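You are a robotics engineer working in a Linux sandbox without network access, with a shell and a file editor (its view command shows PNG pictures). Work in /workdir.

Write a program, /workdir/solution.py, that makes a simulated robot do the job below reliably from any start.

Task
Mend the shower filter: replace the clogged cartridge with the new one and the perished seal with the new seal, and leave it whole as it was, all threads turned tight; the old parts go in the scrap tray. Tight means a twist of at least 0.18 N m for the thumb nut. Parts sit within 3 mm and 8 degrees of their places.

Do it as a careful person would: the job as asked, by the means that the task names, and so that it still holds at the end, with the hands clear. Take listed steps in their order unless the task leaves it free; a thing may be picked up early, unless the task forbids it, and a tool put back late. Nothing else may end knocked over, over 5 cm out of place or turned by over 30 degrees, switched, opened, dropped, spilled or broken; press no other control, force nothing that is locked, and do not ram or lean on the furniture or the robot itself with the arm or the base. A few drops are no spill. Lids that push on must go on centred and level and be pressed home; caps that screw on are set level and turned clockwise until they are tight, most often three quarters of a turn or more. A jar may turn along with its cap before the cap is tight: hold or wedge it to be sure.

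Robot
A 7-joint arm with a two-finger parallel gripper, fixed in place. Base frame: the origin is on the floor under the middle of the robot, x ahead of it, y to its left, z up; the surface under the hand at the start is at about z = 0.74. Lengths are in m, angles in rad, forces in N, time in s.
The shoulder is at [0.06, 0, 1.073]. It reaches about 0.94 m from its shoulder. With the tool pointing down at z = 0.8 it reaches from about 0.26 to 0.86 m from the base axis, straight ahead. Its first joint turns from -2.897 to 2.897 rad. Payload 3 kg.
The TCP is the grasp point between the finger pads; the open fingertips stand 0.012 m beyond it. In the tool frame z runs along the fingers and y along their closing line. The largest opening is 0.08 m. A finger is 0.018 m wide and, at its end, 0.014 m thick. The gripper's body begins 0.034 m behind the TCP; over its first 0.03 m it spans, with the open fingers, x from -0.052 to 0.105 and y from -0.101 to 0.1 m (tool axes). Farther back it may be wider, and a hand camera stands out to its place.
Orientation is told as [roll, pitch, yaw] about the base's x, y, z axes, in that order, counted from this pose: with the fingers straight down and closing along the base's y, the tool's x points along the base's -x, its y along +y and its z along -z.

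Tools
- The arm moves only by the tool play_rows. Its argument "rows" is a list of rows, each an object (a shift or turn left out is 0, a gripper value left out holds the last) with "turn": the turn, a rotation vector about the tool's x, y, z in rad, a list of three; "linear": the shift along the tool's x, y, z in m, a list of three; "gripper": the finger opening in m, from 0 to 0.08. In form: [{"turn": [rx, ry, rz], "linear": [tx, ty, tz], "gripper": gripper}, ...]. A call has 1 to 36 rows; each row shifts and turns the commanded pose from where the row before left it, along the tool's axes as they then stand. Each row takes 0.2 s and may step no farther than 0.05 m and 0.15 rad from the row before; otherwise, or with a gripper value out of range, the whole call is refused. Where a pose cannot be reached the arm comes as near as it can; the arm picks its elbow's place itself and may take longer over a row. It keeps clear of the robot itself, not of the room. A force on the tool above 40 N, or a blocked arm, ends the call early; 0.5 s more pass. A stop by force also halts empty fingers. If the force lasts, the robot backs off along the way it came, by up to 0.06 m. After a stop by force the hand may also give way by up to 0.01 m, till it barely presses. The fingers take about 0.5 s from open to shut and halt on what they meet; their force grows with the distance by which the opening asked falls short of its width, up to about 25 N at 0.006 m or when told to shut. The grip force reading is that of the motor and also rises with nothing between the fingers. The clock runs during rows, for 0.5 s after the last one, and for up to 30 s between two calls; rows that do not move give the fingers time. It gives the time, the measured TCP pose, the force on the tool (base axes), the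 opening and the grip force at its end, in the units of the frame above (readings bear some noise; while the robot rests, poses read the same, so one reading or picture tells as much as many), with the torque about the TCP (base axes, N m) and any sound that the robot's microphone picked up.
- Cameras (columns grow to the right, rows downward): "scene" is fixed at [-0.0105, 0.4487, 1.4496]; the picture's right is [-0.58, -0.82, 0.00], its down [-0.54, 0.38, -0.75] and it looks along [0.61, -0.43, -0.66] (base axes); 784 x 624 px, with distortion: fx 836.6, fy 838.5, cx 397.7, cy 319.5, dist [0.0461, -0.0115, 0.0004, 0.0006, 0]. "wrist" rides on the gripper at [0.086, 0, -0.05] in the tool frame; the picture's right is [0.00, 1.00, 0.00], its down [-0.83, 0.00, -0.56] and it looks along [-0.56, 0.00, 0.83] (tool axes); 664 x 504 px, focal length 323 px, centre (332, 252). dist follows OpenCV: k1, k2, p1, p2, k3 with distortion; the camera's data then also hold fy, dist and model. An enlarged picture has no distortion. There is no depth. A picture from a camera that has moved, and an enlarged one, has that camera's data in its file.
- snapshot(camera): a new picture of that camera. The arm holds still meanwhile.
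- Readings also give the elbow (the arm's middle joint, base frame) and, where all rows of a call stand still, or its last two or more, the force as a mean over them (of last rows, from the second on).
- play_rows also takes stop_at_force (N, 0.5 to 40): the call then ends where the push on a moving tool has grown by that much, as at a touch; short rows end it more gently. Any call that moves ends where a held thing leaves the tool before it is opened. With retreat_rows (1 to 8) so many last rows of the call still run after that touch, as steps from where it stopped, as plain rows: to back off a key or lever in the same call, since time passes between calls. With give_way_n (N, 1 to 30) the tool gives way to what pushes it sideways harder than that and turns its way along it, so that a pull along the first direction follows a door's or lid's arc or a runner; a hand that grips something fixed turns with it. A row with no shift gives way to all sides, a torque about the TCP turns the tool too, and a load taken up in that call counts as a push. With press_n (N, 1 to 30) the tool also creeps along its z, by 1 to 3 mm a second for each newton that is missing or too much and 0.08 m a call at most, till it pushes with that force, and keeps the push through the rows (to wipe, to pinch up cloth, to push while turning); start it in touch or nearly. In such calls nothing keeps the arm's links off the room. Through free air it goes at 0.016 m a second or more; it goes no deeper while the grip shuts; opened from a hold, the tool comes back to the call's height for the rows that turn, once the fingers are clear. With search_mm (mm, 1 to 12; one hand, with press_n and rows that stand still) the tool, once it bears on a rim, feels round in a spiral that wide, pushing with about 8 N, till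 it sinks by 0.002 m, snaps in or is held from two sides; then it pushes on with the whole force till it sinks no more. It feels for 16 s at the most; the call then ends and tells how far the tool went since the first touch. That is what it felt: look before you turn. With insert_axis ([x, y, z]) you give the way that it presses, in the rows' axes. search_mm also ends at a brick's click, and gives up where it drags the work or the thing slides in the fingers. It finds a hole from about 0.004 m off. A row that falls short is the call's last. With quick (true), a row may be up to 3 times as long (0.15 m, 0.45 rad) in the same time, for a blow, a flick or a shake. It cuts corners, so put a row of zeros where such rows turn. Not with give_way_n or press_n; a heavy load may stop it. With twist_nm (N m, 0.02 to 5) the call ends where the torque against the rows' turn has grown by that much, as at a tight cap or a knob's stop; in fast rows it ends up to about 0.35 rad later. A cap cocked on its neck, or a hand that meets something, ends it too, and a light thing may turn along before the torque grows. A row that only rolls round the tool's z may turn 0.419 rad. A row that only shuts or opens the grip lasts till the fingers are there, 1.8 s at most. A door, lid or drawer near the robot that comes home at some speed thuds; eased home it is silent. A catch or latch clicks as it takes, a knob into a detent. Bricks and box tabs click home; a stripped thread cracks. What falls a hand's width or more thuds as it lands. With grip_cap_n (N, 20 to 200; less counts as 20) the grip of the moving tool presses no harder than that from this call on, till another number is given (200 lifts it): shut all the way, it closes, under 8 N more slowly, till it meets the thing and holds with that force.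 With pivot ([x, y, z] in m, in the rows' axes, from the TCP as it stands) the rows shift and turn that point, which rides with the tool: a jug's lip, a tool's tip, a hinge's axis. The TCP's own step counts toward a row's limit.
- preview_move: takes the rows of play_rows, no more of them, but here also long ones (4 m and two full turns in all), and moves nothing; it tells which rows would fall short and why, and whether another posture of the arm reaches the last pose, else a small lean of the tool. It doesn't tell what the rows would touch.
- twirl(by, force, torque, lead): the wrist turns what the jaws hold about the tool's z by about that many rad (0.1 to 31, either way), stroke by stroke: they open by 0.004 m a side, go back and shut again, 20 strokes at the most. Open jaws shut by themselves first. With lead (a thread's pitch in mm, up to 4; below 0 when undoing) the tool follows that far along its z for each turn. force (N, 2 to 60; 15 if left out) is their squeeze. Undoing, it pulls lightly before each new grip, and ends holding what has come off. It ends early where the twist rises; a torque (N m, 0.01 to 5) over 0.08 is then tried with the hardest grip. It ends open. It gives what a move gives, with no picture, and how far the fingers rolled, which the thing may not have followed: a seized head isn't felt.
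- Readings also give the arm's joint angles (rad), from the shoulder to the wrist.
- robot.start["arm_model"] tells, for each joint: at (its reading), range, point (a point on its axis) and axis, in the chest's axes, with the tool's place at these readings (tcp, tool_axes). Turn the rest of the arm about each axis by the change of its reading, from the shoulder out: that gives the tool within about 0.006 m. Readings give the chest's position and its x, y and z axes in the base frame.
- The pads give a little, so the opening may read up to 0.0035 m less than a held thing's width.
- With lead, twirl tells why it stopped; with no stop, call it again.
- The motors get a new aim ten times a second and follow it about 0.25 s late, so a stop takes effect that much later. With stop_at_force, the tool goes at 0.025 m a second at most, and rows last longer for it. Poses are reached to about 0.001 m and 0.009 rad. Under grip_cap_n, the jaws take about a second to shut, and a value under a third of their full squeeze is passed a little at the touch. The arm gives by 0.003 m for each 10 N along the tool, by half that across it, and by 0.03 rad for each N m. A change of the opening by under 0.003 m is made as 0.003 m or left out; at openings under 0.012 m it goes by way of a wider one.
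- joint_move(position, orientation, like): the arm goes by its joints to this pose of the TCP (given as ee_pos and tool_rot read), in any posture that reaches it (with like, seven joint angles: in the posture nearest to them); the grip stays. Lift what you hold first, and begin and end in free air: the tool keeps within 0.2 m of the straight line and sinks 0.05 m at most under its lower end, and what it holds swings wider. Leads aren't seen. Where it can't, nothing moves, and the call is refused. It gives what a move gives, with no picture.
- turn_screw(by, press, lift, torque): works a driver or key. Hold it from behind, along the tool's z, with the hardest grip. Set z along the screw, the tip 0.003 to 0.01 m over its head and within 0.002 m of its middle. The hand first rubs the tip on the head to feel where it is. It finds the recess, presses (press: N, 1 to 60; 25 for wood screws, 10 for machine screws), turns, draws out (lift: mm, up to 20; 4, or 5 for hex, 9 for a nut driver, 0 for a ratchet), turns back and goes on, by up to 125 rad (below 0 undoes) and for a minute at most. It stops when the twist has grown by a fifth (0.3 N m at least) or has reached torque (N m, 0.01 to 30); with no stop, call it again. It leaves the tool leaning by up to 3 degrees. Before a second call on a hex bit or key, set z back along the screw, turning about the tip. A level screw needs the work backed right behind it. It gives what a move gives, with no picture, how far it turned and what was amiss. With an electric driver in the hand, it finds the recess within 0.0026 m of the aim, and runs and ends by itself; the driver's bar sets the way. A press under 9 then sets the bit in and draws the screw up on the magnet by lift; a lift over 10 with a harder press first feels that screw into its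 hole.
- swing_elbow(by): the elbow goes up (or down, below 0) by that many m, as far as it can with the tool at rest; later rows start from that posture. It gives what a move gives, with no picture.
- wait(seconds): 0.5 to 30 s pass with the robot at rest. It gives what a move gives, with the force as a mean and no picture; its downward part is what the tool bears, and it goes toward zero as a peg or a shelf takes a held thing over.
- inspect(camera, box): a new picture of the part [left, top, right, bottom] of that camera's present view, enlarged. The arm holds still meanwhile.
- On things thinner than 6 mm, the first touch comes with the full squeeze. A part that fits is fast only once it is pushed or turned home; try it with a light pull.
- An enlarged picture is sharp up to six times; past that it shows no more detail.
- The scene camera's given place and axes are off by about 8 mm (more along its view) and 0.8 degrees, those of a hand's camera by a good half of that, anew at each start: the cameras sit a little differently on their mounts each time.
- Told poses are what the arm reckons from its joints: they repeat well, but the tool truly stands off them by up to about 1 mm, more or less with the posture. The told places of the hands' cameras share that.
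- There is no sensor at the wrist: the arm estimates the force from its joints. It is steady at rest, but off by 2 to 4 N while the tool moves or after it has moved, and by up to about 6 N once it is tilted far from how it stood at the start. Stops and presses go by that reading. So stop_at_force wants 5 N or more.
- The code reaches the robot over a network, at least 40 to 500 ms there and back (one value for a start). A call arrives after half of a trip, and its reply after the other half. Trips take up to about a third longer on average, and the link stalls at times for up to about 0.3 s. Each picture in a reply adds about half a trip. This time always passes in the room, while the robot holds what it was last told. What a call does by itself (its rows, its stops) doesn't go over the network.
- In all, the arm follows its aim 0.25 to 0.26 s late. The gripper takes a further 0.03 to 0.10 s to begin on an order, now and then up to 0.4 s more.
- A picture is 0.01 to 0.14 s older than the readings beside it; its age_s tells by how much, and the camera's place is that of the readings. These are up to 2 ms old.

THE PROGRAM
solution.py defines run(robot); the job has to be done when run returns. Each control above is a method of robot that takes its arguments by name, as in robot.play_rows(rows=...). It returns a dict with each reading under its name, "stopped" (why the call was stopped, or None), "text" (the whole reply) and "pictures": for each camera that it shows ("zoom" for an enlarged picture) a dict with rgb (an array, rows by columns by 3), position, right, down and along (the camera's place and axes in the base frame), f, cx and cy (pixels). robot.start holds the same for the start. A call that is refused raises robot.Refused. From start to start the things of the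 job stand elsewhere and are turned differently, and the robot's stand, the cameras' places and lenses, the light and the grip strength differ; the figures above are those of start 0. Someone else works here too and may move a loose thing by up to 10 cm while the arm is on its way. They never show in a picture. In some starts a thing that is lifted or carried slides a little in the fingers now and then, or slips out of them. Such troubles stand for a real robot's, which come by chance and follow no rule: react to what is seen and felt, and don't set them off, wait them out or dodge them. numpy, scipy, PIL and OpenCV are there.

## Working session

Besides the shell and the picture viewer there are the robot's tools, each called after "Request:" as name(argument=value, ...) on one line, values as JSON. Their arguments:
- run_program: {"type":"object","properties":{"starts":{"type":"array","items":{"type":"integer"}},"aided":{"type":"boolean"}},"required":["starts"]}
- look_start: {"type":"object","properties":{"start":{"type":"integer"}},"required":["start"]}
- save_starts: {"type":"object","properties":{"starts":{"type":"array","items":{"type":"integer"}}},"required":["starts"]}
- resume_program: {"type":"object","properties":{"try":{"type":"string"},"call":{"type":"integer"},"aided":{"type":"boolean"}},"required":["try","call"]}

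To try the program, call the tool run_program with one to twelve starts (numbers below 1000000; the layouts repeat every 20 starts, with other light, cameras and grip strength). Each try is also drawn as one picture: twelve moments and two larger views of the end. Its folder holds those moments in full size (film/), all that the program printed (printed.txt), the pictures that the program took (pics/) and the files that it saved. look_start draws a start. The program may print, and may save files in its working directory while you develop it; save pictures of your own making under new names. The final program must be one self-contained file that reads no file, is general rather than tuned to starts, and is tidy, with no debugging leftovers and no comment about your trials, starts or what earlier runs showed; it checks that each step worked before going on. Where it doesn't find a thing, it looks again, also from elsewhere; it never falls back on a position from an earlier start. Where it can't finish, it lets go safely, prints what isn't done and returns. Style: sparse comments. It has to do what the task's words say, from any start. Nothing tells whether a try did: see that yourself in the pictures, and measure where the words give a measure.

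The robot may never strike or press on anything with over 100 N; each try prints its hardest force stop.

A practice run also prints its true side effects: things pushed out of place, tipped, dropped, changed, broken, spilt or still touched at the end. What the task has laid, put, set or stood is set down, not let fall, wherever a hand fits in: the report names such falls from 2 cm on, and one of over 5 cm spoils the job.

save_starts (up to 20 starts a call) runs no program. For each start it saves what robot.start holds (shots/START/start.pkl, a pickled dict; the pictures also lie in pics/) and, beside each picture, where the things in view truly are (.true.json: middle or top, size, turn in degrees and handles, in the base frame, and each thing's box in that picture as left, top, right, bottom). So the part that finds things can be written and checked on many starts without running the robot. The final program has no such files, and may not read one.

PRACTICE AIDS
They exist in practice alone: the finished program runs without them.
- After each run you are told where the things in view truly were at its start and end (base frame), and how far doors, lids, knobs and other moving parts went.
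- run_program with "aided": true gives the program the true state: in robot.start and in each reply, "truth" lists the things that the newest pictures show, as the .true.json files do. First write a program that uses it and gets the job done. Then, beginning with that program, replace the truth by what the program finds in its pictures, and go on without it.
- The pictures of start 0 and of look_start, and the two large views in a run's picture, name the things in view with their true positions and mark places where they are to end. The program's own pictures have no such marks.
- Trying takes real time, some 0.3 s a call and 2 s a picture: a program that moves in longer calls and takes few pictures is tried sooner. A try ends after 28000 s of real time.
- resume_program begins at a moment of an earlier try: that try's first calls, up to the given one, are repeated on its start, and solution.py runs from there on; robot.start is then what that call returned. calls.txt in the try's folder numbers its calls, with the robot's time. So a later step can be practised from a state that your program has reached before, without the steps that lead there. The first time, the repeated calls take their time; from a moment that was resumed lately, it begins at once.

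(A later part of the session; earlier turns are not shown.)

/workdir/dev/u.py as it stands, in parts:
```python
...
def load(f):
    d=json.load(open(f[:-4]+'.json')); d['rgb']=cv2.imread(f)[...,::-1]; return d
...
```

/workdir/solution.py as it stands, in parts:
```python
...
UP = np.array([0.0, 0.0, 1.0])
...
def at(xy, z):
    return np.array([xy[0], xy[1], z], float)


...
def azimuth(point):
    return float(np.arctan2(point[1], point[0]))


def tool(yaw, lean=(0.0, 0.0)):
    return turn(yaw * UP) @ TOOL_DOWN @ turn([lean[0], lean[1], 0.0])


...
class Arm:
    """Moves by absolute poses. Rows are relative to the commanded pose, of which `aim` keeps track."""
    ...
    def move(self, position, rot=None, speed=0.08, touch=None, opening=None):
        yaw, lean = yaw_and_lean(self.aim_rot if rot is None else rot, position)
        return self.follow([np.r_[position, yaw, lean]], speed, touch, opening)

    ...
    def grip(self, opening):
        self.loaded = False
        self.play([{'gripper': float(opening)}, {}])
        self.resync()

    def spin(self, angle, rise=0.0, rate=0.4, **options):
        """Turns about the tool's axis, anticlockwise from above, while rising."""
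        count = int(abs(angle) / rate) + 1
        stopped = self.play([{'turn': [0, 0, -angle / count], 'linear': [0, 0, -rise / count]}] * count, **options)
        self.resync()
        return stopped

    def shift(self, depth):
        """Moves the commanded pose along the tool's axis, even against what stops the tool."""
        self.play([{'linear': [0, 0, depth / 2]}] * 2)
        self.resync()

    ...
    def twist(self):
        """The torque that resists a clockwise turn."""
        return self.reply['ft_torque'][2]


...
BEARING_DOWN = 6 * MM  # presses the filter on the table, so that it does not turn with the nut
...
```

Request:
run_program(starts=[32,33,34,35,36,37,38,39,42,43,47,48], aided=false)

```text
start 32: the program ran to its end; ended at 602 s after 421 calls; force stops 0; side effects: none; picture: runs/039_start32/film.png
truly, at the start (base frame, m): filter head middle [0.577, 0.176, 0.817], turned -91.0 degrees; carbon block middle [0.577, 0.176, 0.811], turned -91.0 degrees; new cartridge middle [0.607, -0.045, 0.762], turned -83.0 degrees; filter cover middle [0.577, 0.176, 0.828], turned -91.0 degrees; new seal middle [0.615, -0.115, 0.748], turned -83.0 degrees; thumb nut middle [0.577, 0.176, 0.89], turned -91.0 degrees; clogged cartridge middle [0.577, 0.176, 0.847], turned -91.0 degrees; perished seal middle [0.577, 0.176, 0.875], turned -91.0 degrees; scrap top [0.635, 0.421, 0.744], turned -112.0 degrees; filter tray middle [0.61, -0.075, 0.745], turned -83.0 degrees
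truly, at the end (base frame, m): filter head middle [0.565, 0.176, 0.817], turned -87.0 degrees; carbon block middle [0.565, 0.175, 0.811], turned -87.0 degrees; new cartridge middle [0.565, 0.175, 0.847], turned -44.0 degrees; filter cover middle [0.565, 0.176, 0.828], turned -77.0 degrees; new seal middle [0.566, 0.176, 0.875], turned -36.0 degrees; thumb nut middle [0.565, 0.176, 0.89], turned 110.0 degrees; clogged cartridge middle [0.638, 0.431, 0.762], turned -93.0 degrees; perished seal middle [0.62, 0.384, 0.748], turned -50.0 degrees; scrap top [0.635, 0.421, 0.744], turned -112.0 degrees; scrap tray middle [0.635, 0.421, 0.754], turned -112.0 degrees; filter tray middle [0.61, -0.075, 0.745], turned -83.0 degrees; filter leaflet middle [0.913, 0.088, 0.873], turned -101.0 degrees

start 33: the program ran to its end; ended at 656 s after 458 calls; force stops 0; side effects: none; picture: runs/039_start33/film.png
truly, at the start (base frame, m): filter head middle [0.676, 0.124, 0.817], turned -73.0 degrees; carbon block middle [0.676, 0.124, 0.811], turned -73.0 degrees; new cartridge middle [0.634, -0.106, 0.762], turned -78.0 degrees; filter cover middle [0.676, 0.124, 0.828], turned -73.0 degrees; new seal middle [0.648, -0.175, 0.748], turned -78.0 degrees; thumb nut middle [0.676, 0.124, 0.89], turned -73.0 degrees; clogged cartridge middle [0.676, 0.124, 0.847], turned -73.0 degrees; perished seal middle [0.676, 0.124, 0.875], turned -73.0 degrees; scrap top [0.611, 0.32, 0.744], turned -94.0 degrees; filter tray middle [0.64, -0.135, 0.745], turned -78.0 degrees
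truly, at the end (base frame, m): filter head middle [0.68, 0.124, 0.817], turned -72.0 degrees; carbon block middle [0.681, 0.125, 0.811], turned -72.0 degrees; new cartridge middle [0.68, 0.125, 0.847], turned -42.0 degrees; filter cover middle [0.68, 0.125, 0.828], turned -56.0 degrees; new seal middle [0.681, 0.124, 0.875], turned -114.0 degrees; thumb nut middle [0.68, 0.124, 0.89], turned -178.0 degrees; clogged cartridge middle [0.612, 0.331, 0.762], turned -48.0 degrees; perished seal middle [0.608, 0.281, 0.748], turned -11.0 degrees; scrap top [0.611, 0.32, 0.744], turned -94.0 degrees; filter leaflet middle [0.942, 0.135, 0.873], turned -71.0 degrees; scrap tray middle [0.611, 0.32, 0.754], turned -94.0 degrees; filter tray middle [0.64, -0.135, 0.745], turned -78.0 degrees

start 34: the program ran to its end; ended at 723 s after 427 calls; force stops 0; side effects: none; picture: runs/039_start34/film.png
truly, at the start (base frame, m): filter head middle [0.602, 0.039, 0.817], turned -89.0 degrees; carbon block middle [0.602, 0.039, 0.811], turned -89.0 degrees; new cartridge middle [0.679, -0.16, 0.762], turned -100.0 degrees; filter cover middle [0.602, 0.039, 0.828], turned -89.0 degrees; new seal middle [0.667, -0.229, 0.748], turned -100.0 degrees; thumb nut middle [0.602, 0.039, 0.89], turned -89.0 degrees; clogged cartridge middle [0.602, 0.039, 0.847], turned -89.0 degrees; perished seal middle [0.602, 0.039, 0.875], turned -89.0 degrees; scrap top [0.662, 0.294, 0.744], turned -110.0 degrees; filter tray middle [0.674, -0.19, 0.745], turned -100.0 degrees
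truly, at the end (base frame, m): filter head middle [0.596, 0.039, 0.817], turned -92.0 degrees; carbon block middle [0.596, 0.039, 0.811], turned -92.0 degrees; new cartridge middle [0.596, 0.039, 0.847], turned -66.0 degrees; filter cover middle [0.596, 0.038, 0.828], turned -75.0 degrees; new seal middle [0.596, 0.039, 0.875], turned -135.0 degrees; thumb nut middle [0.596, 0.039, 0.89], turned -123.0 degrees; clogged cartridge middle [0.655, 0.278, 0.762], turned -72.0 degrees; perished seal middle [0.677, 0.333, 0.748], turned -23.0 degrees; scrap top [0.662, 0.294, 0.744], turned -110.0 degrees; filter tray middle [0.674, -0.19, 0.745], turned -100.0 degrees; scrap tray middle [0.662, 0.294, 0.754], turned -110.0 degrees; filter leaflet middle [0.956, 0.148, 0.873], turned -87.0 degrees

start 35: the program ran to its end; ended at 723 s after 412 calls; force stops 0; side effects: none; picture: runs/039_start35/film.png
truly, at the start (base frame, m): filter head middle [0.534, 0.041, 0.817], turned -126.0 degrees; carbon block middle [0.534, 0.041, 0.811], turned -126.0 degrees; new cartridge middle [0.613, -0.144, 0.762], turned -84.0 degrees; filter cover middle [0.534, 0.041, 0.828], turned -126.0 degrees; new seal middle [0.62, -0.214, 0.748], turned -84.0 degrees; thumb nut middle [0.534, 0.041, 0.89], turned -126.0 degrees; clogged cartridge middle [0.534, 0.041, 0.847], turned -126.0 degrees; perished seal middle [0.534, 0.041, 0.875], turned -126.0 degrees; scrap top [0.622, 0.293, 0.744], turned -70.0 degrees; filter tray middle [0.616, -0.174, 0.745], turned -84.0 degrees
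truly, at the end (base frame, m): filter head middle [0.537, 0.043, 0.817], turned -128.0 degrees; carbon block middle [0.538, 0.043, 0.811], turned -129.0 degrees; new cartridge middle [0.538, 0.043, 0.847], turned -51.0 degrees; filter cover middle [0.538, 0.043, 0.828], turned -138.0 degrees; new seal middle [0.538, 0.042, 0.875], turned -93.0 degrees; thumb nut middle [0.537, 0.043, 0.89], turned -158.0 degrees; clogged cartridge middle [0.629, 0.286, 0.762], turned -111.0 degrees; perished seal middle [0.61, 0.332, 0.748], turned -34.0 degrees; scrap top [0.622, 0.293, 0.744], turned -70.0 degrees; filter tray middle [0.616, -0.174, 0.745], turned -84.0 degrees; scrap tray middle [0.622, 0.293, 0.754], turned -70.0 degrees

start 36: the program ran to its end; ended at 701 s after 507 calls; force stops 0; side effects: none; picture: runs/039_start36/film.png
truly, at the start (base frame, m): filter head middle [0.741, 0.023, 0.817], turned -100.0 degrees; carbon block middle [0.741, 0.023, 0.811], turned -100.0 degrees; new cartridge middle [0.66, -0.15, 0.762], turned -78.0 degrees; filter cover middle [0.741, 0.023, 0.828], turned -100.0 degrees; new seal middle [0.674, -0.219, 0.748], turned -78.0 degrees; thumb nut middle [0.741, 0.023, 0.89], turned -100.0 degrees; clogged cartridge middle [0.741, 0.023, 0.847], turned -100.0 degrees; perished seal middle [0.741, 0.023, 0.875], turned -100.0 degrees; scrap top [0.696, 0.243, 0.744], turned -105.0 degrees; filter tray middle [0.666, -0.18, 0.745], turned -78.0 degrees
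truly, at the end (base frame, m): filter head middle [0.736, 0.026, 0.817], turned -95.0 degrees; carbon block middle [0.736, 0.025, 0.811], turned -95.0 degrees; new cartridge middle [0.736, 0.026, 0.847], turned -46.0 degrees; filter cover middle [0.736, 0.026, 0.828], turned -81.0 degrees; new seal middle [0.737, 0.026, 0.875], turned -150.0 degrees; thumb nut middle [0.736, 0.026, 0.89], turned -22.0 degrees; clogged cartridge middle [0.699, 0.252, 0.762], turned -77.0 degrees; perished seal middle [0.686, 0.205, 0.748], turned -36.0 degrees; scrap top [0.696, 0.243, 0.744], turned -105.0 degrees; filter tray middle [0.666, -0.18, 0.745], turned -78.0 degrees; scrap tray middle [0.696, 0.243, 0.754], turned -105.0 degrees; filter leaflet middle [1.03, 0.073, 0.873], turned -87.0 degrees

start 37: the program ran to its end; ended at 706 s after 461 calls; force stops 0; side effects: none; picture: runs/039_start37/film.png
truly, at the start (base frame, m): filter head middle [0.595, 0.059, 0.817], turned -133.0 degrees; carbon block middle [0.595, 0.059, 0.811], turned -133.0 degrees; new cartridge middle [0.624, -0.155, 0.762], turned -77.0 degrees; filter cover middle [0.595, 0.059, 0.828], turned -133.0 degrees; new seal middle [0.639, -0.224, 0.748], turned -77.0 degrees; thumb nut middle [0.595, 0.059, 0.89], turned -133.0 degrees; clogged cartridge middle [0.595, 0.059, 0.847], turned -133.0 degrees; perished seal middle [0.595, 0.059, 0.875], turned -133.0 degrees; scrap top [0.638, 0.266, 0.744], turned -98.0 degrees; filter tray middle [0.631, -0.185, 0.745], turned -77.0 degrees
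truly, at the end (base frame, m): filter head middle [0.596, 0.06, 0.817], turned -134.0 degrees; carbon block middle [0.596, 0.061, 0.811], turned -133.0 degrees; new cartridge middle [0.596, 0.061, 0.847], turned -41.0 degrees; filter cover middle [0.596, 0.06, 0.828], turned -117.0 degrees; new seal middle [0.597, 0.06, 0.875], turned -90.0 degrees; thumb nut middle [0.596, 0.06, 0.89], turned -156.0 degrees; clogged cartridge middle [0.637, 0.258, 0.762], turned -116.0 degrees; perished seal middle [0.644, 0.307, 0.748], turned -68.0 degrees; scrap top [0.638, 0.266, 0.744], turned -98.0 degrees; scrap tray middle [0.638, 0.266, 0.754], turned -98.0 degrees; filter tray middle [0.631, -0.185, 0.745], turned -77.0 degrees; filter leaflet middle [0.946, 0.072, 0.873], turned -80.0 degrees

start 38: the program ran to its end; ended at 735 s after 417 calls; force stops 0; side effects: none; picture: runs/039_start38/film.png
truly, at the start (base frame, m): filter head middle [0.436, 0.081, 0.817], turned -156.0 degrees; carbon block middle [0.436, 0.081, 0.811], turned -156.0 degrees; new cartridge middle [0.518, -0.085, 0.762], turned -79.0 degrees; filter cover middle [0.436, 0.081, 0.828], turned -156.0 degrees; new seal middle [0.532, -0.153, 0.748], turned -79.0 degrees; thumb nut middle [0.436, 0.081, 0.89], turned -156.0 degrees; clogged cartridge middle [0.436, 0.081, 0.847], turned -156.0 degrees; perished seal middle [0.436, 0.081, 0.875], turned -156.0 degrees; scrap top [0.527, 0.313, 0.744], turned -94.0 degrees; scrap tray middle [0.527, 0.313, 0.754], turned -94.0 degrees
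truly, at the end (base frame, m): filter head middle [0.439, 0.084, 0.817], turned -158.0 degrees; carbon block middle [0.439, 0.085, 0.811], turned -158.0 degrees; new cartridge middle [0.438, 0.085, 0.847], turned -44.0 degrees; filter cover middle [0.439, 0.084, 0.828], turned -145.0 degrees; new seal middle [0.44, 0.084, 0.875], turned -77.0 degrees; thumb nut middle [0.439, 0.084, 0.89], turned 178.0 degrees; clogged cartridge middle [0.528, 0.326, 0.762], turned -134.0 degrees; perished seal middle [0.524, 0.264, 0.748], turned -93.0 degrees; scrap top [0.527, 0.313, 0.744], turned -94.0 degrees; filter tray middle [0.524, -0.114, 0.745], turned -79.0 degrees; scrap tray middle [0.527, 0.313, 0.754], turned -94.0 degrees; filter leaflet middle [0.802, 0.077, 0.873], turned -101.0 degrees

start 39: the program ran to its end; ended at 762 s after 428 calls; force stops 0; side effects: none; picture: runs/039_start39/film.png
truly, at the start (base frame, m): filter head middle [0.606, 0.024, 0.817], turned -110.0 degrees; carbon block middle [0.606, 0.024, 0.811], turned -110.0 degrees; new cartridge middle [0.688, -0.14, 0.762], turned -95.0 degrees; filter cover middle [0.606, 0.024, 0.828], turned -110.0 degrees; new seal middle [0.682, -0.21, 0.748], turned -95.0 degrees; thumb nut middle [0.606, 0.024, 0.89], turned -110.0 degrees; clogged cartridge middle [0.606, 0.024, 0.847], turned -110.0 degrees; perished seal middle [0.606, 0.024, 0.875], turned -110.0 degrees; scrap top [0.662, 0.292, 0.744], turned -60.0 degrees; filter tray middle [0.686, -0.17, 0.745], turned -95.0 degrees
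truly, at the end (base frame, m): filter head middle [0.611, 0.023, 0.817], turned -108.0 degrees; carbon block middle [0.611, 0.024, 0.811], turned -109.0 degrees; new cartridge middle [0.611, 0.024, 0.847], turned -65.0 degrees; filter cover middle [0.61, 0.024, 0.828], turned -92.0 degrees; new seal middle [0.611, 0.023, 0.875], turned -93.0 degrees; thumb nut middle [0.611, 0.023, 0.89], turned 89.0 degrees; clogged cartridge middle [0.655, 0.307, 0.762], turned -86.0 degrees; perished seal middle [0.681, 0.26, 0.748], turned -158.0 degrees; scrap top [0.662, 0.292, 0.744], turned -60.0 degrees; filter tray middle [0.686, -0.17, 0.745], turned -95.0 degrees; scrap tray middle [0.662, 0.292, 0.754], turned -60.0 degrees; filter leaflet middle [0.952, 0.141, 0.873], turned -91.0 degrees

start 42: the program ran to its end; ended at 612 s after 416 calls; force stops 0; side effects: none; picture: runs/039_start42/film.png
truly, at the start (base frame, m): filter head middle [0.788, 0.153, 0.817], turned -114.0 degrees; carbon block middle [0.788, 0.153, 0.811], turned -114.0 degrees; new cartridge middle [0.73, -0.046, 0.762], turned -102.0 degrees; filter cover middle [0.788, 0.153, 0.828], turned -114.0 degrees; new seal middle [0.716, -0.115, 0.748], turned -102.0 degrees; thumb nut middle [0.788, 0.153, 0.89], turned -114.0 degrees; clogged cartridge middle [0.788, 0.153, 0.847], turned -114.0 degrees; perished seal middle [0.788, 0.153, 0.875], turned -114.0 degrees; scrap top [0.714, 0.365, 0.744], turned -83.0 degrees
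truly, at the end (base frame, m): filter head middle [0.788, 0.15, 0.817], turned -114.0 degrees; carbon block middle [0.789, 0.15, 0.811], turned -114.0 degrees; new cartridge middle [0.789, 0.15, 0.847], turned -70.0 degrees; filter cover middle [0.789, 0.15, 0.828], turned -110.0 degrees; new seal middle [0.789, 0.15, 0.875], turned 134.0 degrees; thumb nut middle [0.788, 0.15, 0.89], turned -132.0 degrees; clogged cartridge middle [0.715, 0.356, 0.762], turned -96.0 degrees; perished seal middle [0.711, 0.401, 0.748], turned -25.0 degrees; scrap top [0.714, 0.366, 0.744], turned -83.0 degrees; filter leaflet middle [1.061, 0.2, 0.873], turned -89.0 degrees; scrap tray middle [0.714, 0.366, 0.754], turned -83.0 degrees; filter tray middle [0.724, -0.076, 0.745], turned -102.0 degrees

start 43: the program ran to its end; ended at 786 s after 427 calls; force stops 0; side effects: none; picture: runs/039_start43/film.png
truly, at the start (base frame, m): filter head middle [0.661, 0.08, 0.817], turned -84.0 degrees; carbon block middle [0.661, 0.08, 0.811], turned -84.0 degrees; new cartridge middle [0.731, -0.086, 0.762], turned -91.0 degrees; filter cover middle [0.661, 0.08, 0.828], turned -84.0 degrees; new seal middle [0.73, -0.156, 0.748], turned -91.0 degrees; thumb nut middle [0.661, 0.08, 0.89], turned -84.0 degrees; clogged cartridge middle [0.661, 0.08, 0.847], turned -84.0 degrees; perished seal middle [0.661, 0.08, 0.875], turned -84.0 degrees; scrap top [0.71, 0.322, 0.744], turned -116.0 degrees; filter tray middle [0.731, -0.116, 0.745], turned -91.0 degrees
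truly, at the end (base frame, m): filter head middle [0.648, 0.079, 0.817], turned -76.0 degrees; carbon block middle [0.648, 0.079, 0.811], turned -74.0 degrees; new cartridge middle [0.647, 0.079, 0.847], turned -63.0 degrees; filter cover middle [0.648, 0.079, 0.828], turned -70.0 degrees; new seal middle [0.648, 0.079, 0.875], turned -96.0 degrees; thumb nut middle [0.648, 0.079, 0.89], turned 111.0 degrees; clogged cartridge middle [0.707, 0.314, 0.762], turned -80.0 degrees; perished seal middle [0.73, 0.359, 0.748], turned -32.0 degrees; scrap top [0.71, 0.322, 0.744], turned -116.0 degrees; filter tray middle [0.731, -0.116, 0.745], turned -91.0 degrees; scrap tray middle [0.71, 0.322, 0.754], turned -116.0 degrees

start 47: the program ran to its end; ended at 585 s after 413 calls; force stops 0; side effects: none; picture: runs/039_start47/film.png
truly, at the start (base frame, m): filter head middle [0.555, 0.163, 0.817], turned -140.0 degrees; carbon block middle [0.555, 0.163, 0.811], turned -140.0 degrees; new cartridge middle [0.699, -0.039, 0.762], turned -96.0 degrees; filter cover middle [0.555, 0.163, 0.828], turned -140.0 degrees; new seal middle [0.691, -0.109, 0.748], turned -96.0 degrees; thumb nut middle [0.555, 0.163, 0.89], turned -140.0 degrees; clogged cartridge middle [0.555, 0.163, 0.847], turned -140.0 degrees; perished seal middle [0.555, 0.163, 0.875], turned -140.0 degrees; scrap top [0.662, 0.361, 0.744], turned -81.0 degrees; filter tray middle [0.696, -0.069, 0.745], turned -96.0 degrees
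truly, at the end (base frame, m): filter head middle [0.555, 0.16, 0.817], turned -139.0 degrees; carbon block middle [0.555, 0.16, 0.811], turned -139.0 degrees; new cartridge middle [0.556, 0.16, 0.847], turned -61.0 degrees; filter cover middle [0.555, 0.16, 0.828], turned -122.0 degrees; new seal middle [0.556, 0.16, 0.875], turned -68.0 degrees; thumb nut middle [0.555, 0.16, 0.89], turned -158.0 degrees; clogged cartridge middle [0.665, 0.354, 0.762], turned -126.0 degrees; perished seal middle [0.657, 0.402, 0.748], turned -55.0 degrees; scrap top [0.662, 0.361, 0.744], turned -81.0 degrees; scrap tray middle [0.662, 0.361, 0.754], turned -81.0 degrees; filter tray middle [0.696, -0.069, 0.745], turned -96.0 degrees

start 48: the program ran to its end; ended at 607 s after 414 calls; force stops 1, the hardest at 40 N; side effects: none; picture: runs/039_start48/film.png
truly, at the start (base frame, m): filter head middle [0.594, 0.261, 0.817], turned -70.0 degrees; carbon block middle [0.594, 0.261, 0.811], turned -70.0 degrees; new cartridge middle [0.752, -0.017, 0.762], turned -108.0 degrees; filter cover middle [0.594, 0.261, 0.828], turned -70.0 degrees; new seal middle [0.73, -0.083, 0.748], turned -108.0 degrees; thumb nut middle [0.594, 0.261, 0.89], turned -70.0 degrees; clogged cartridge middle [0.594, 0.261, 0.847], turned -70.0 degrees; perished seal middle [0.594, 0.261, 0.875], turned -70.0 degrees; scrap top [0.718, 0.456, 0.744], turned -84.0 degrees
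truly, at the end (base frame, m): filter head middle [0.591, 0.26, 0.817], turned -71.0 degrees; carbon block middle [0.59, 0.26, 0.811], turned -72.0 degrees; new cartridge middle [0.591, 0.26, 0.847], turned -67.0 degrees; filter cover middle [0.591, 0.261, 0.828], turned -76.0 degrees; new seal middle [0.592, 0.26, 0.875], turned 135.0 degrees; thumb nut middle [0.591, 0.26, 0.89], turned -109.0 degrees; clogged cartridge middle [0.721, 0.438, 0.762], turned -63.0 degrees; perished seal middle [0.697, 0.474, 0.748], turned -93.0 degrees; scrap top [0.719, 0.456, 0.744], turned -84.0 degrees; scrap tray middle [0.719, 0.456, 0.754], turned -84.0 degrees; filter tray middle [0.743, -0.045, 0.745], turned -108.0 degrees; filter leaflet middle [1.012, 0.256, 0.873], turned -87.0 degrees
```

```bash
cd /workdir; cmp solution.py runs/039_start32/solution.py && echo same_as_run; cp solution.py dev/final_039.py; wc -c runs/039_start*/printed.txt | tail -13; for s in 32 33 34 35 36 37 38 39 42 43 47 48; do echo $s $(tail -1 runs/039_start$s/calls.txt) pics $(grep -c -E "snapshot|inspect" runs/039_start$s/calls.txt); done; ls dev | tr '\n' ' '; grep -l -i "undo\|retention" dev/*.py src/*.py
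```

```text
same_as_run
0 runs/039_start32/printed.txt
0 runs/039_start33/printed.txt
0 runs/039_start34/printed.txt
0 runs/039_start35/printed.txt
0 runs/039_start36/printed.txt
0 runs/039_start37/printed.txt
0 runs/039_start38/printed.txt
0 runs/039_start39/printed.txt
0 runs/039_start42/printed.txt
0 runs/039_start43/printed.txt
0 runs/039_start47/printed.txt
0 runs/039_start48/printed.txt
0 total
32 421 601.8 s play_rows pics 71
33 458 656.1 s play_rows pics 86
34 427 722.9 s play_rows pics 74
35 412 722.4 s play_rows pics 71
36 507 701.0 s play_rows pics 97
37 461 706.0 s play_rows pics 85
38 417 734.6 s play_rows pics 70
39 428 762.1 s play_rows pics 71
42 416 611.9 s play_rows pics 71
43 427 785.6 s play_rows pics 72
47 413 584.5 s play_rows pics 71
48 414 607.2 s play_rows pics 70
after.sh all_scene.png all_wrist.png cal.py chk.py col.py drop_plan.py drops.py ed.py final_034.py final_039.py hl.sh ih2.py inhand.py lg.sh lib0.py m.png m2.png mont.py mount0.npy pale.py probe_head.py rl.py s1.py seals.py show.py src_030 src_031 src_033 t1.py t18.py t18b.py t2.py t3.py t4.py t5.py t6.py tband.py tos.py tsc.py tsk.py tst.py tw.py tz.sh tzs.py u.py v1.py v2.py src/z_dev.py
```

View /workdir/runs/039_start36/film.png

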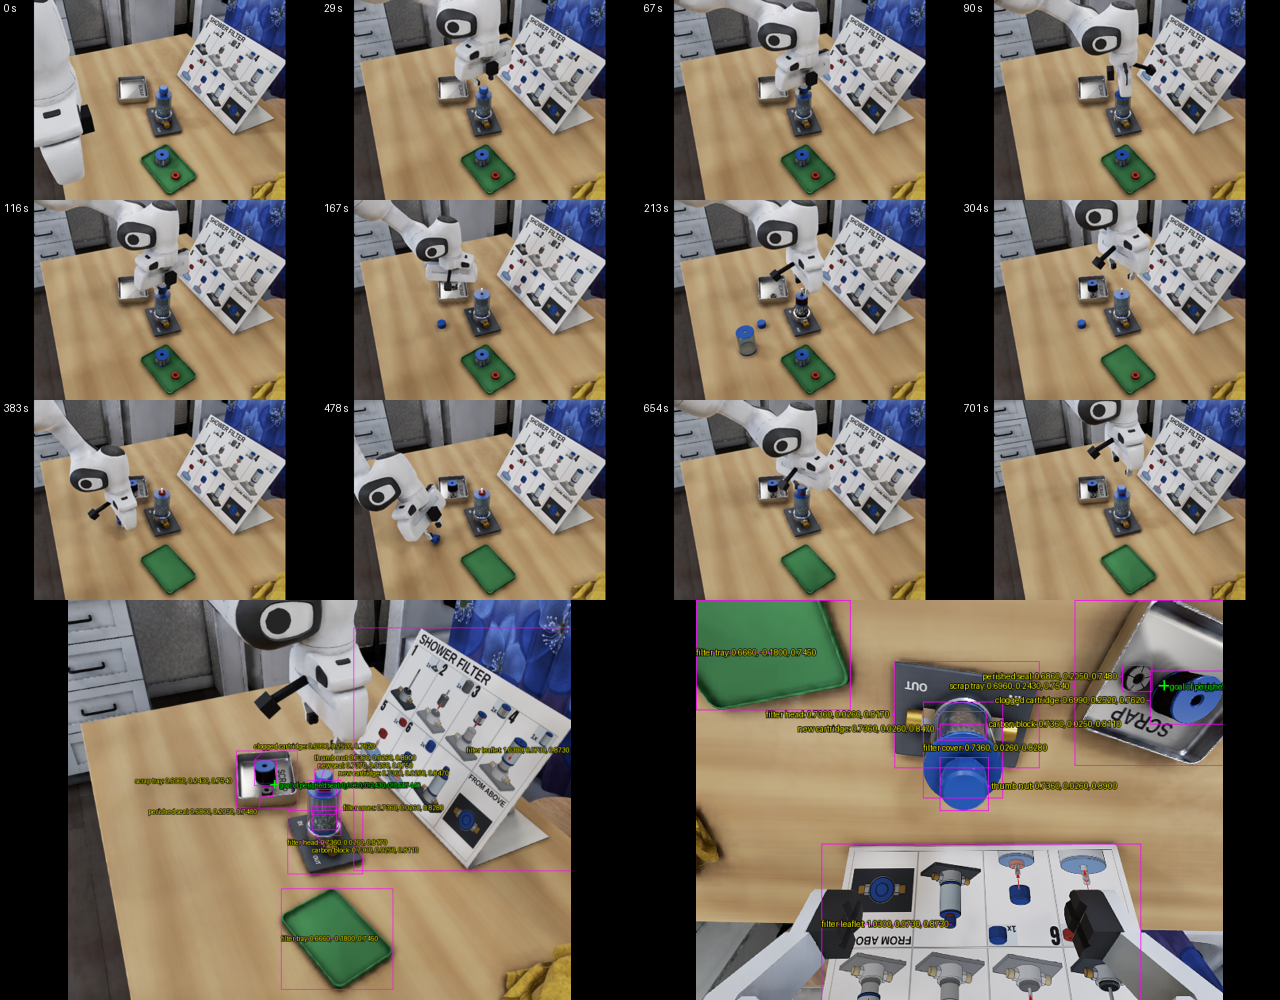

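```bash
cd /workdir; cat > dev/cs.py <<'E'
import sys,glob
from PIL import Image, ImageDraw
run,a,b,out=sys.argv[1],int(sys.argv[2]),int(sys.argv[3]),sys.argv[4]
fs=[f for f in sorted(glob.glob(f'/workdir/runs/{run}/pics/*.png'))][a:b]
W,H,N=160,122,9
im=Image.new('RGB',(W*N,H*((len(fs)+N-1)//N)))
for i,f in enumerate(fs):
    p=Image.open(f).convert('RGB').resize((W,H))
    ImageDraw.Draw(p).text((2,2),f.split('/')[-1][:5],fill=(255,255,0))
    im.paste(p,((i%N)*W,(i//N)*H))
im.save(out)
E
python3 dev/cs.py 039_start36 18 90 dev/m.png; python3 dev/cs.py 039_start33 18 81 dev/m2.png; python3 dev/cs.py 039_start37 18 81 dev/m3.png; grep -n -i -B2 -A28 "undo\|retention" src/z_dev.py | head -70
```

```text
162-
163-
164:def _retention(self):
165-    _put_on(self)
166-    if not _EXPERIMENT: return
167-    arm = self.arm
168-    _log('EXPERIMENT')
169-    self.grip_on_rod(self.nut, 1.0, 0)
170-    arm.shift(BEARING_DOWN)
171-    for step in [-0.025] * 5 + [0.025] * 5 + [0.05] * 16:
172-        arm.spin(step)
173-        self.robot.snapshot(camera='scene')
174-        _log('EXP', step, arm.twist(), _S['truth'].get('thumb nut', {}).get('yaw'), _S['truth'].get('filter head', {}).get('yaw'), round(np.degrees(arm.yaw), 1))
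175-    arm.shift(-BEARING_DOWN)
176-    arm.grip(self.nut.gape)
177-
178-
179:Job.put_on_nut = _retention
180-
181-
182-_FP = {0: (-0.0105, 0.4487), 1: (0.5276, 1.0111), 2: (0.5511, -0.5585), 3: (0.4288, -0.6072), 4: (0.3289, 0.7853), 5: (0.2888, 0.9306), 6: (0.3017, -0.3351), 7: (0.315, 0.6671), 8: (0.133, 0.6863), 9: (0.2546, -0.6221), 10: (0.3358, 0.626), 11: (0.4443, -0.6489), 12: (0.3449, 0.6287), 13: (0.1772, 0.4615), 14: (0.2531, 0.69), 15: (0.0797, 0.4885), 16: (0.5026, 0.6134), 17: (0.1396, 0.5059), 18: (0.0623, -0.2911), 19: (0.2126, -0.3409)}
183-_DROPS = {}
184-_play, _travel, _ck = Arm.play, Job.travel, _checkpoint
185-
186-
187-def _checkpoint(job, step):
188-    _S['cur'] = step; _ck(job, step)
189-
190-
191-def _tr(self, *a, **k):
192-    _S['travel'] = True
193-    try:
194-        return _travel(self, *a, **k)
195-    finally:
196-        _S['travel'] = False
197-
198-
199-def _pl(self, rows, **options):
200-    job = _S['job']
201-    if 'plan' not in _S:
202-        p = self.robot.start['pictures']['scene']['position']
203-        _S['plan'] = next((dict(_DROPS.get(s, {})) for s, f in _FP.items() if apart(f, p) < 2e-4), {})
204-    if _S.get('travel') and job.held and self.loaded and len(rows) >= 6 and _S['cur'] in _S['plan']:
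205-        frac, tilt = _S['plan'].pop(_S['cur'])
206-        _play(self, rows[:max(1, int(frac * len(rows)))], **options)
207-        _log('INJECT', job.held.name, frac, tilt)
```

View /workdir/dev/m.png

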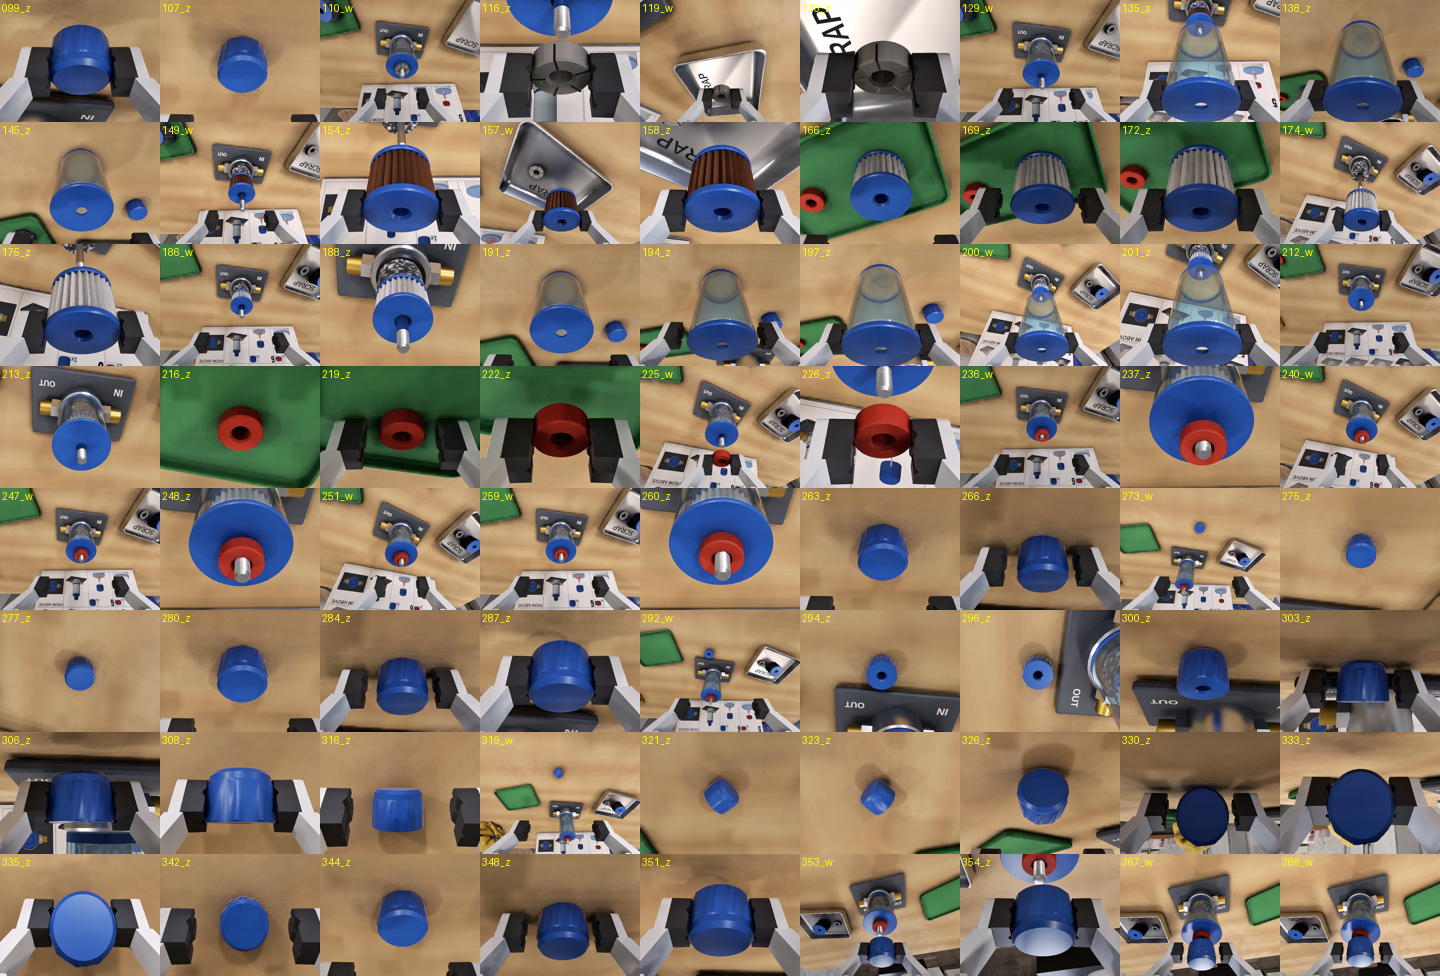

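View /workdir/dev/m2.png

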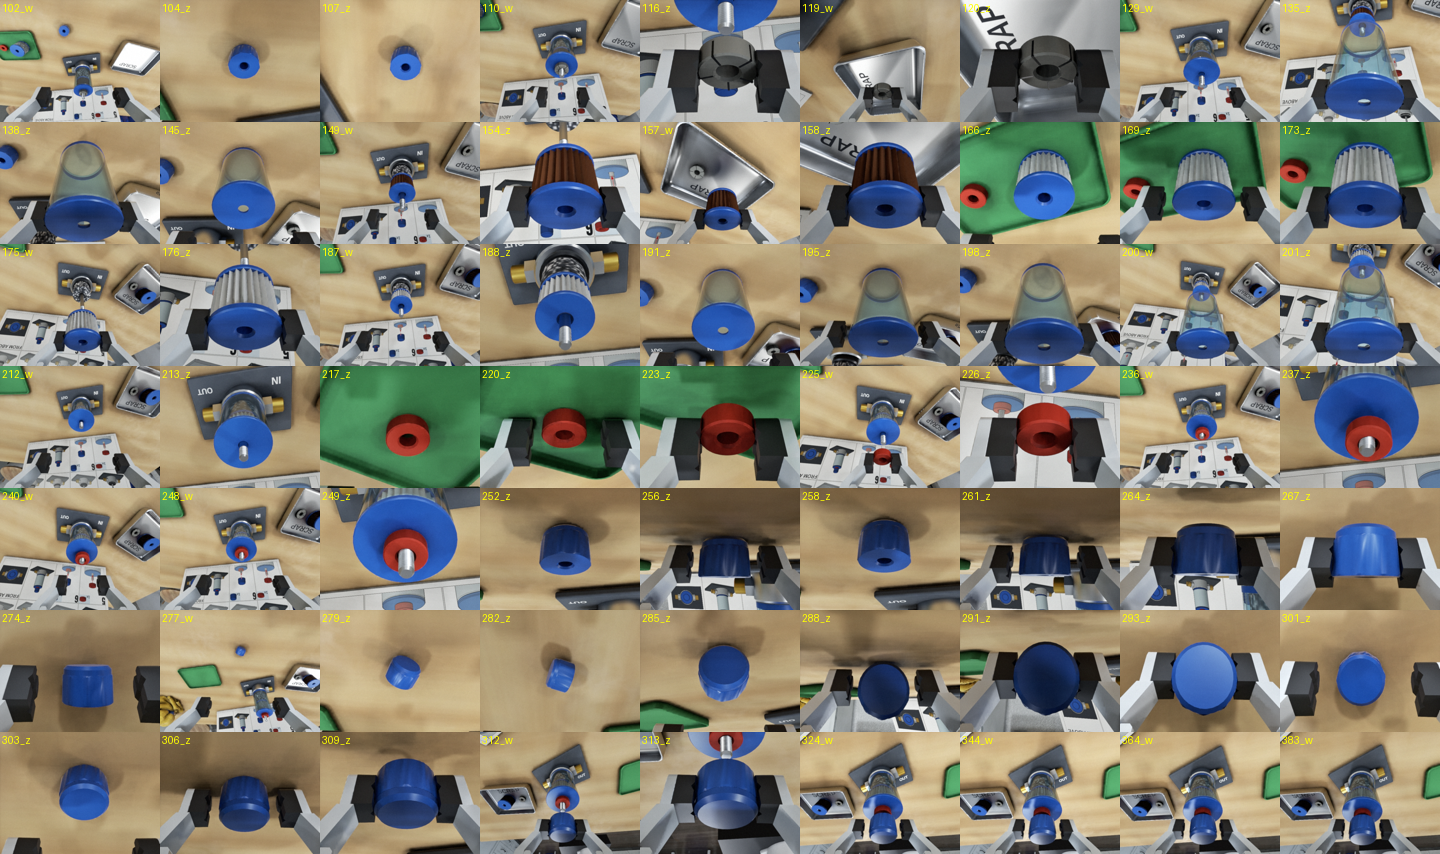

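View /workdir/dev/m3.png

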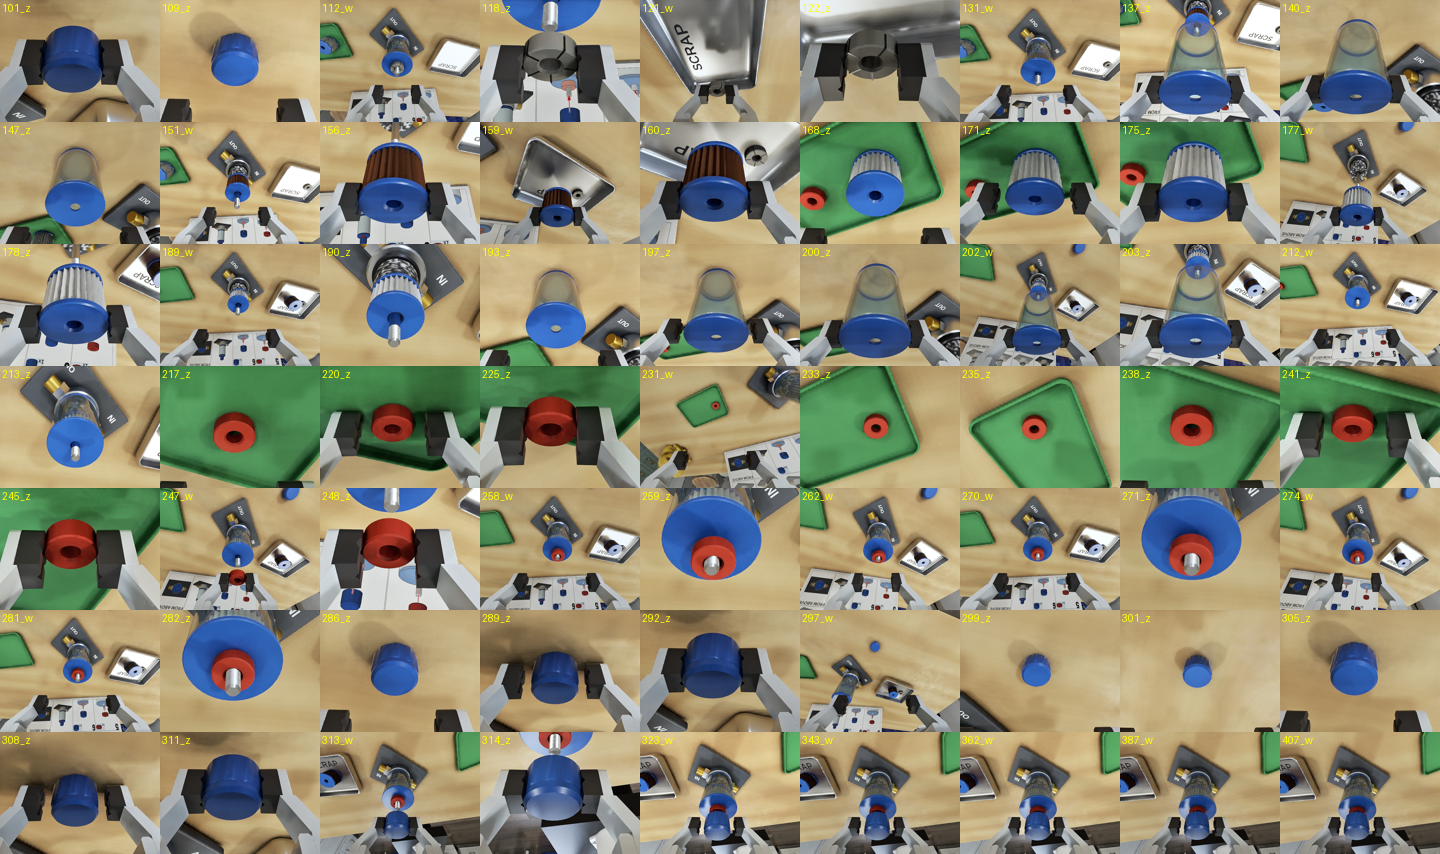

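```bash
cd /workdir; python3 - <<'E'
import glob,json
for d in sorted(glob.glob('runs/034_*'))+sorted(glob.glob('runs/039_*')):
    fs=sorted(glob.glob(d+'/pics/*.json')); fs=[f for f in fs if 'true' not in f]
    hi=[f.split('/')[-1][:3] for f in fs[9:] if 'wrist' in f and json.load(open(f))['position'][2]>1.0]
    hz=[round(json.load(open(f))['position'][2],3) for f in fs[9:] if 'wrist' in f and json.load(open(f))['position'][2]>1.0]
    print(d[5:],len(fs),list(zip(hi,hz)))
E
f=$(grep -l "^EXP\| EXP " runs/*/log.txt | head -1); echo $f; grep "EXP " $f | cut -c1-80
```

```text
034_start20 74 [('206', 1.042), ('218', 1.02)]
034_start21 91 [('209', 1.019), ('250', 1.011), ('266', 1.04), ('278', 1.019)]
034_start22 74 [('212', 1.043), ('224', 1.019)]
034_start23 73 [('207', 1.041), ('219', 1.02)]
034_start24 76 [('170', 1.012), ('211', 1.041), ('223', 1.019)]
034_start25 72 [('203', 1.039), ('215', 1.02)]
034_start26 73 [('202', 1.041), ('214', 1.019)]
034_start27 73 [('216', 1.041), ('228', 1.019)]
034_start28 75 [('140', 1.02), ('215', 1.041), ('227', 1.019)]
034_start29 77 [('215', 1.041), ('227', 1.02)]
034_start30 77 [('210', 1.042), ('223', 1.02)]
034_start31 78 [('210', 1.04), ('222', 1.02), ('230', 1.011)]
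039_start32 73 [('209', 1.041), ('221', 1.019)]
039_start33 88 [('102', 1.011), ('200', 1.041), ('212', 1.02), ('277', 1.011)]
039_start34 76 [('205', 1.04), ('217', 1.019)]
039_start35 73 [('144', 1.012), ('203', 1.041), ('215', 1.02)]
039_start36 99 [('200', 1.04), ('212', 1.02), ('273', 1.011), ('292', 1.012), ('319', 1.011)]
039_start37 87 [('202', 1.041), ('212', 1.019), ('231', 1.011), ('297', 1.011)]
039_start38 72 [('204', 1.04), ('217', 1.02)]
039_start39 73 [('211', 1.041), ('224', 1.019)]
039_start42 73 [('204', 1.038), ('217', 1.019)]
039_start43 74 [('211', 1.04), ('223', 1.019)]
039_start47 73 [('203', 1.039), ('215', 1.019)]
039_start48 72 [('201', 1.057), ('214', 1.021)]
runs/030_start0/log.txt
EXP -0.025 0.23 -130.0 -124.0 68.8
EXP -0.025 0.22 -130.0 -124.0 67.4
EXP -0.025 0.42 -130.0 -124.0 66.3
EXP -0.025 0.55 -130.0 -124.0 65.3
EXP -0.025 0.59 -130.0 -124.0 64.1
EXP 0.025 0.2 -130.0 -124.0 64.0
EXP 0.025 -0.3 -130.0 -124.0 65.0
EXP 0.025 -0.36 -129.0 -124.0 66.5
EXP 0.025 -0.34 -127.0 -124.0 68.0
EXP 0.025 -0.31 -126.0 -124.0 69.2
EXP 0.05 -0.23 -123.0 -124.0 72.1
EXP 0.05 -0.09 -120.0 -124.0 75.5
EXP 0.05 -0.07 -117.0 -124.0 78.4
EXP 0.05 0.02 -115.0 -124.0 81.2
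EXP 0.05 0.03 -112.0 -124.0 84.3
EXP 0.05 0.01 -109.0 -124.0 87.1
EXP 0.05 0.02 -106.0 -124.0 89.7
EXP 0.05 0.0 -103.0 -124.0 92.6
EXP 0.05 0.05 -100.0 -124.0 95.6
EXP 0.05 0.12 -97.0 -124.0 98.4
EXP 0.05 0.15 -95.0 -124.0 101.2
EXP 0.05 0.13 -91.0 -124.0 104.4
EXP 0.05 0.06 -89.0 -124.0 107.1
EXP 0.05 0.09 -86.0 -124.0 109.9
EXP 0.05 0.14 -83.0 -124.0 113.1
EXP 0.05 0.05 -80.0 -124.0 115.5
```

```bash
cd /workdir; python3 - <<'E'
import glob
from PIL import Image, ImageDraw
rows=[('039_start35',128,175),('039_start34',150,260),('034_start21',225,300),('034_start24',150,190),('034_start28',125,170),('034_start31',220,260)]
W,H,N=130,99,11
im=Image.new('RGB',(W*N,H*8)); r=0
for run,a,b in rows:
    fs=[f for f in sorted(glob.glob(f'runs/{run}/pics/*.png')) if a<=int(f.split('/')[-1][:3])<=b][:22]
    for i,f in enumerate(fs):
        p=Image.open(f).convert('RGB').resize((W,H))
        ImageDraw.Draw(p).text((2,2),run[-2:]+':'+f.split('/')[-1][:3],fill=(255,255,0))
        im.paste(p,((i%N)*W,(r+i//N)*H))
    r+=(len(fs)+N-1)//N
    if r>=8 and run!=rows[-1][0]:
        n=Image.new('RGB',(W*N,H*(r+3))); n.paste(im,(0,0)); im=n
im.crop((0,0,W*N,H*r)).save('dev/m.png')
E
cat > dev/probe_undo.py <<'E'


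def run(robot):
    arm = Arm(robot)
    truth = lambda: {x['name']: x for x in robot.inspect(camera='wrist', box=[0, 0, 664, 504])['truth']}
    before = truth()
    nut = np.array(before['thumb nut']['centre'])
    place = at(nut, nut[2] + 0.003)
    arm.move(place + 0.04 * UP, tool(azimuth(nut)), opening=0.046)
    arm.move(place, speed=0.02)
    arm.grip(0)
    arm.shift(BEARING_DOWN)
    twists = []
    for step in [0.015] * 10 + [0.05] * 3 + [0.1] * 10:
        arm.spin(step)
        twists.append(-arm.twist())
    free = np.median(twists[-10:])
    print('undo twist', np.round(np.array(twists) - free, 2).tolist())
    print('best mean of 4', np.convolve(np.array(twists) - free, np.ones(4) / 4, 'valid').max().round(2))
E
cat dev/final_039.py dev/probe_undo.py > solution.py
```

```text
(no output)
```

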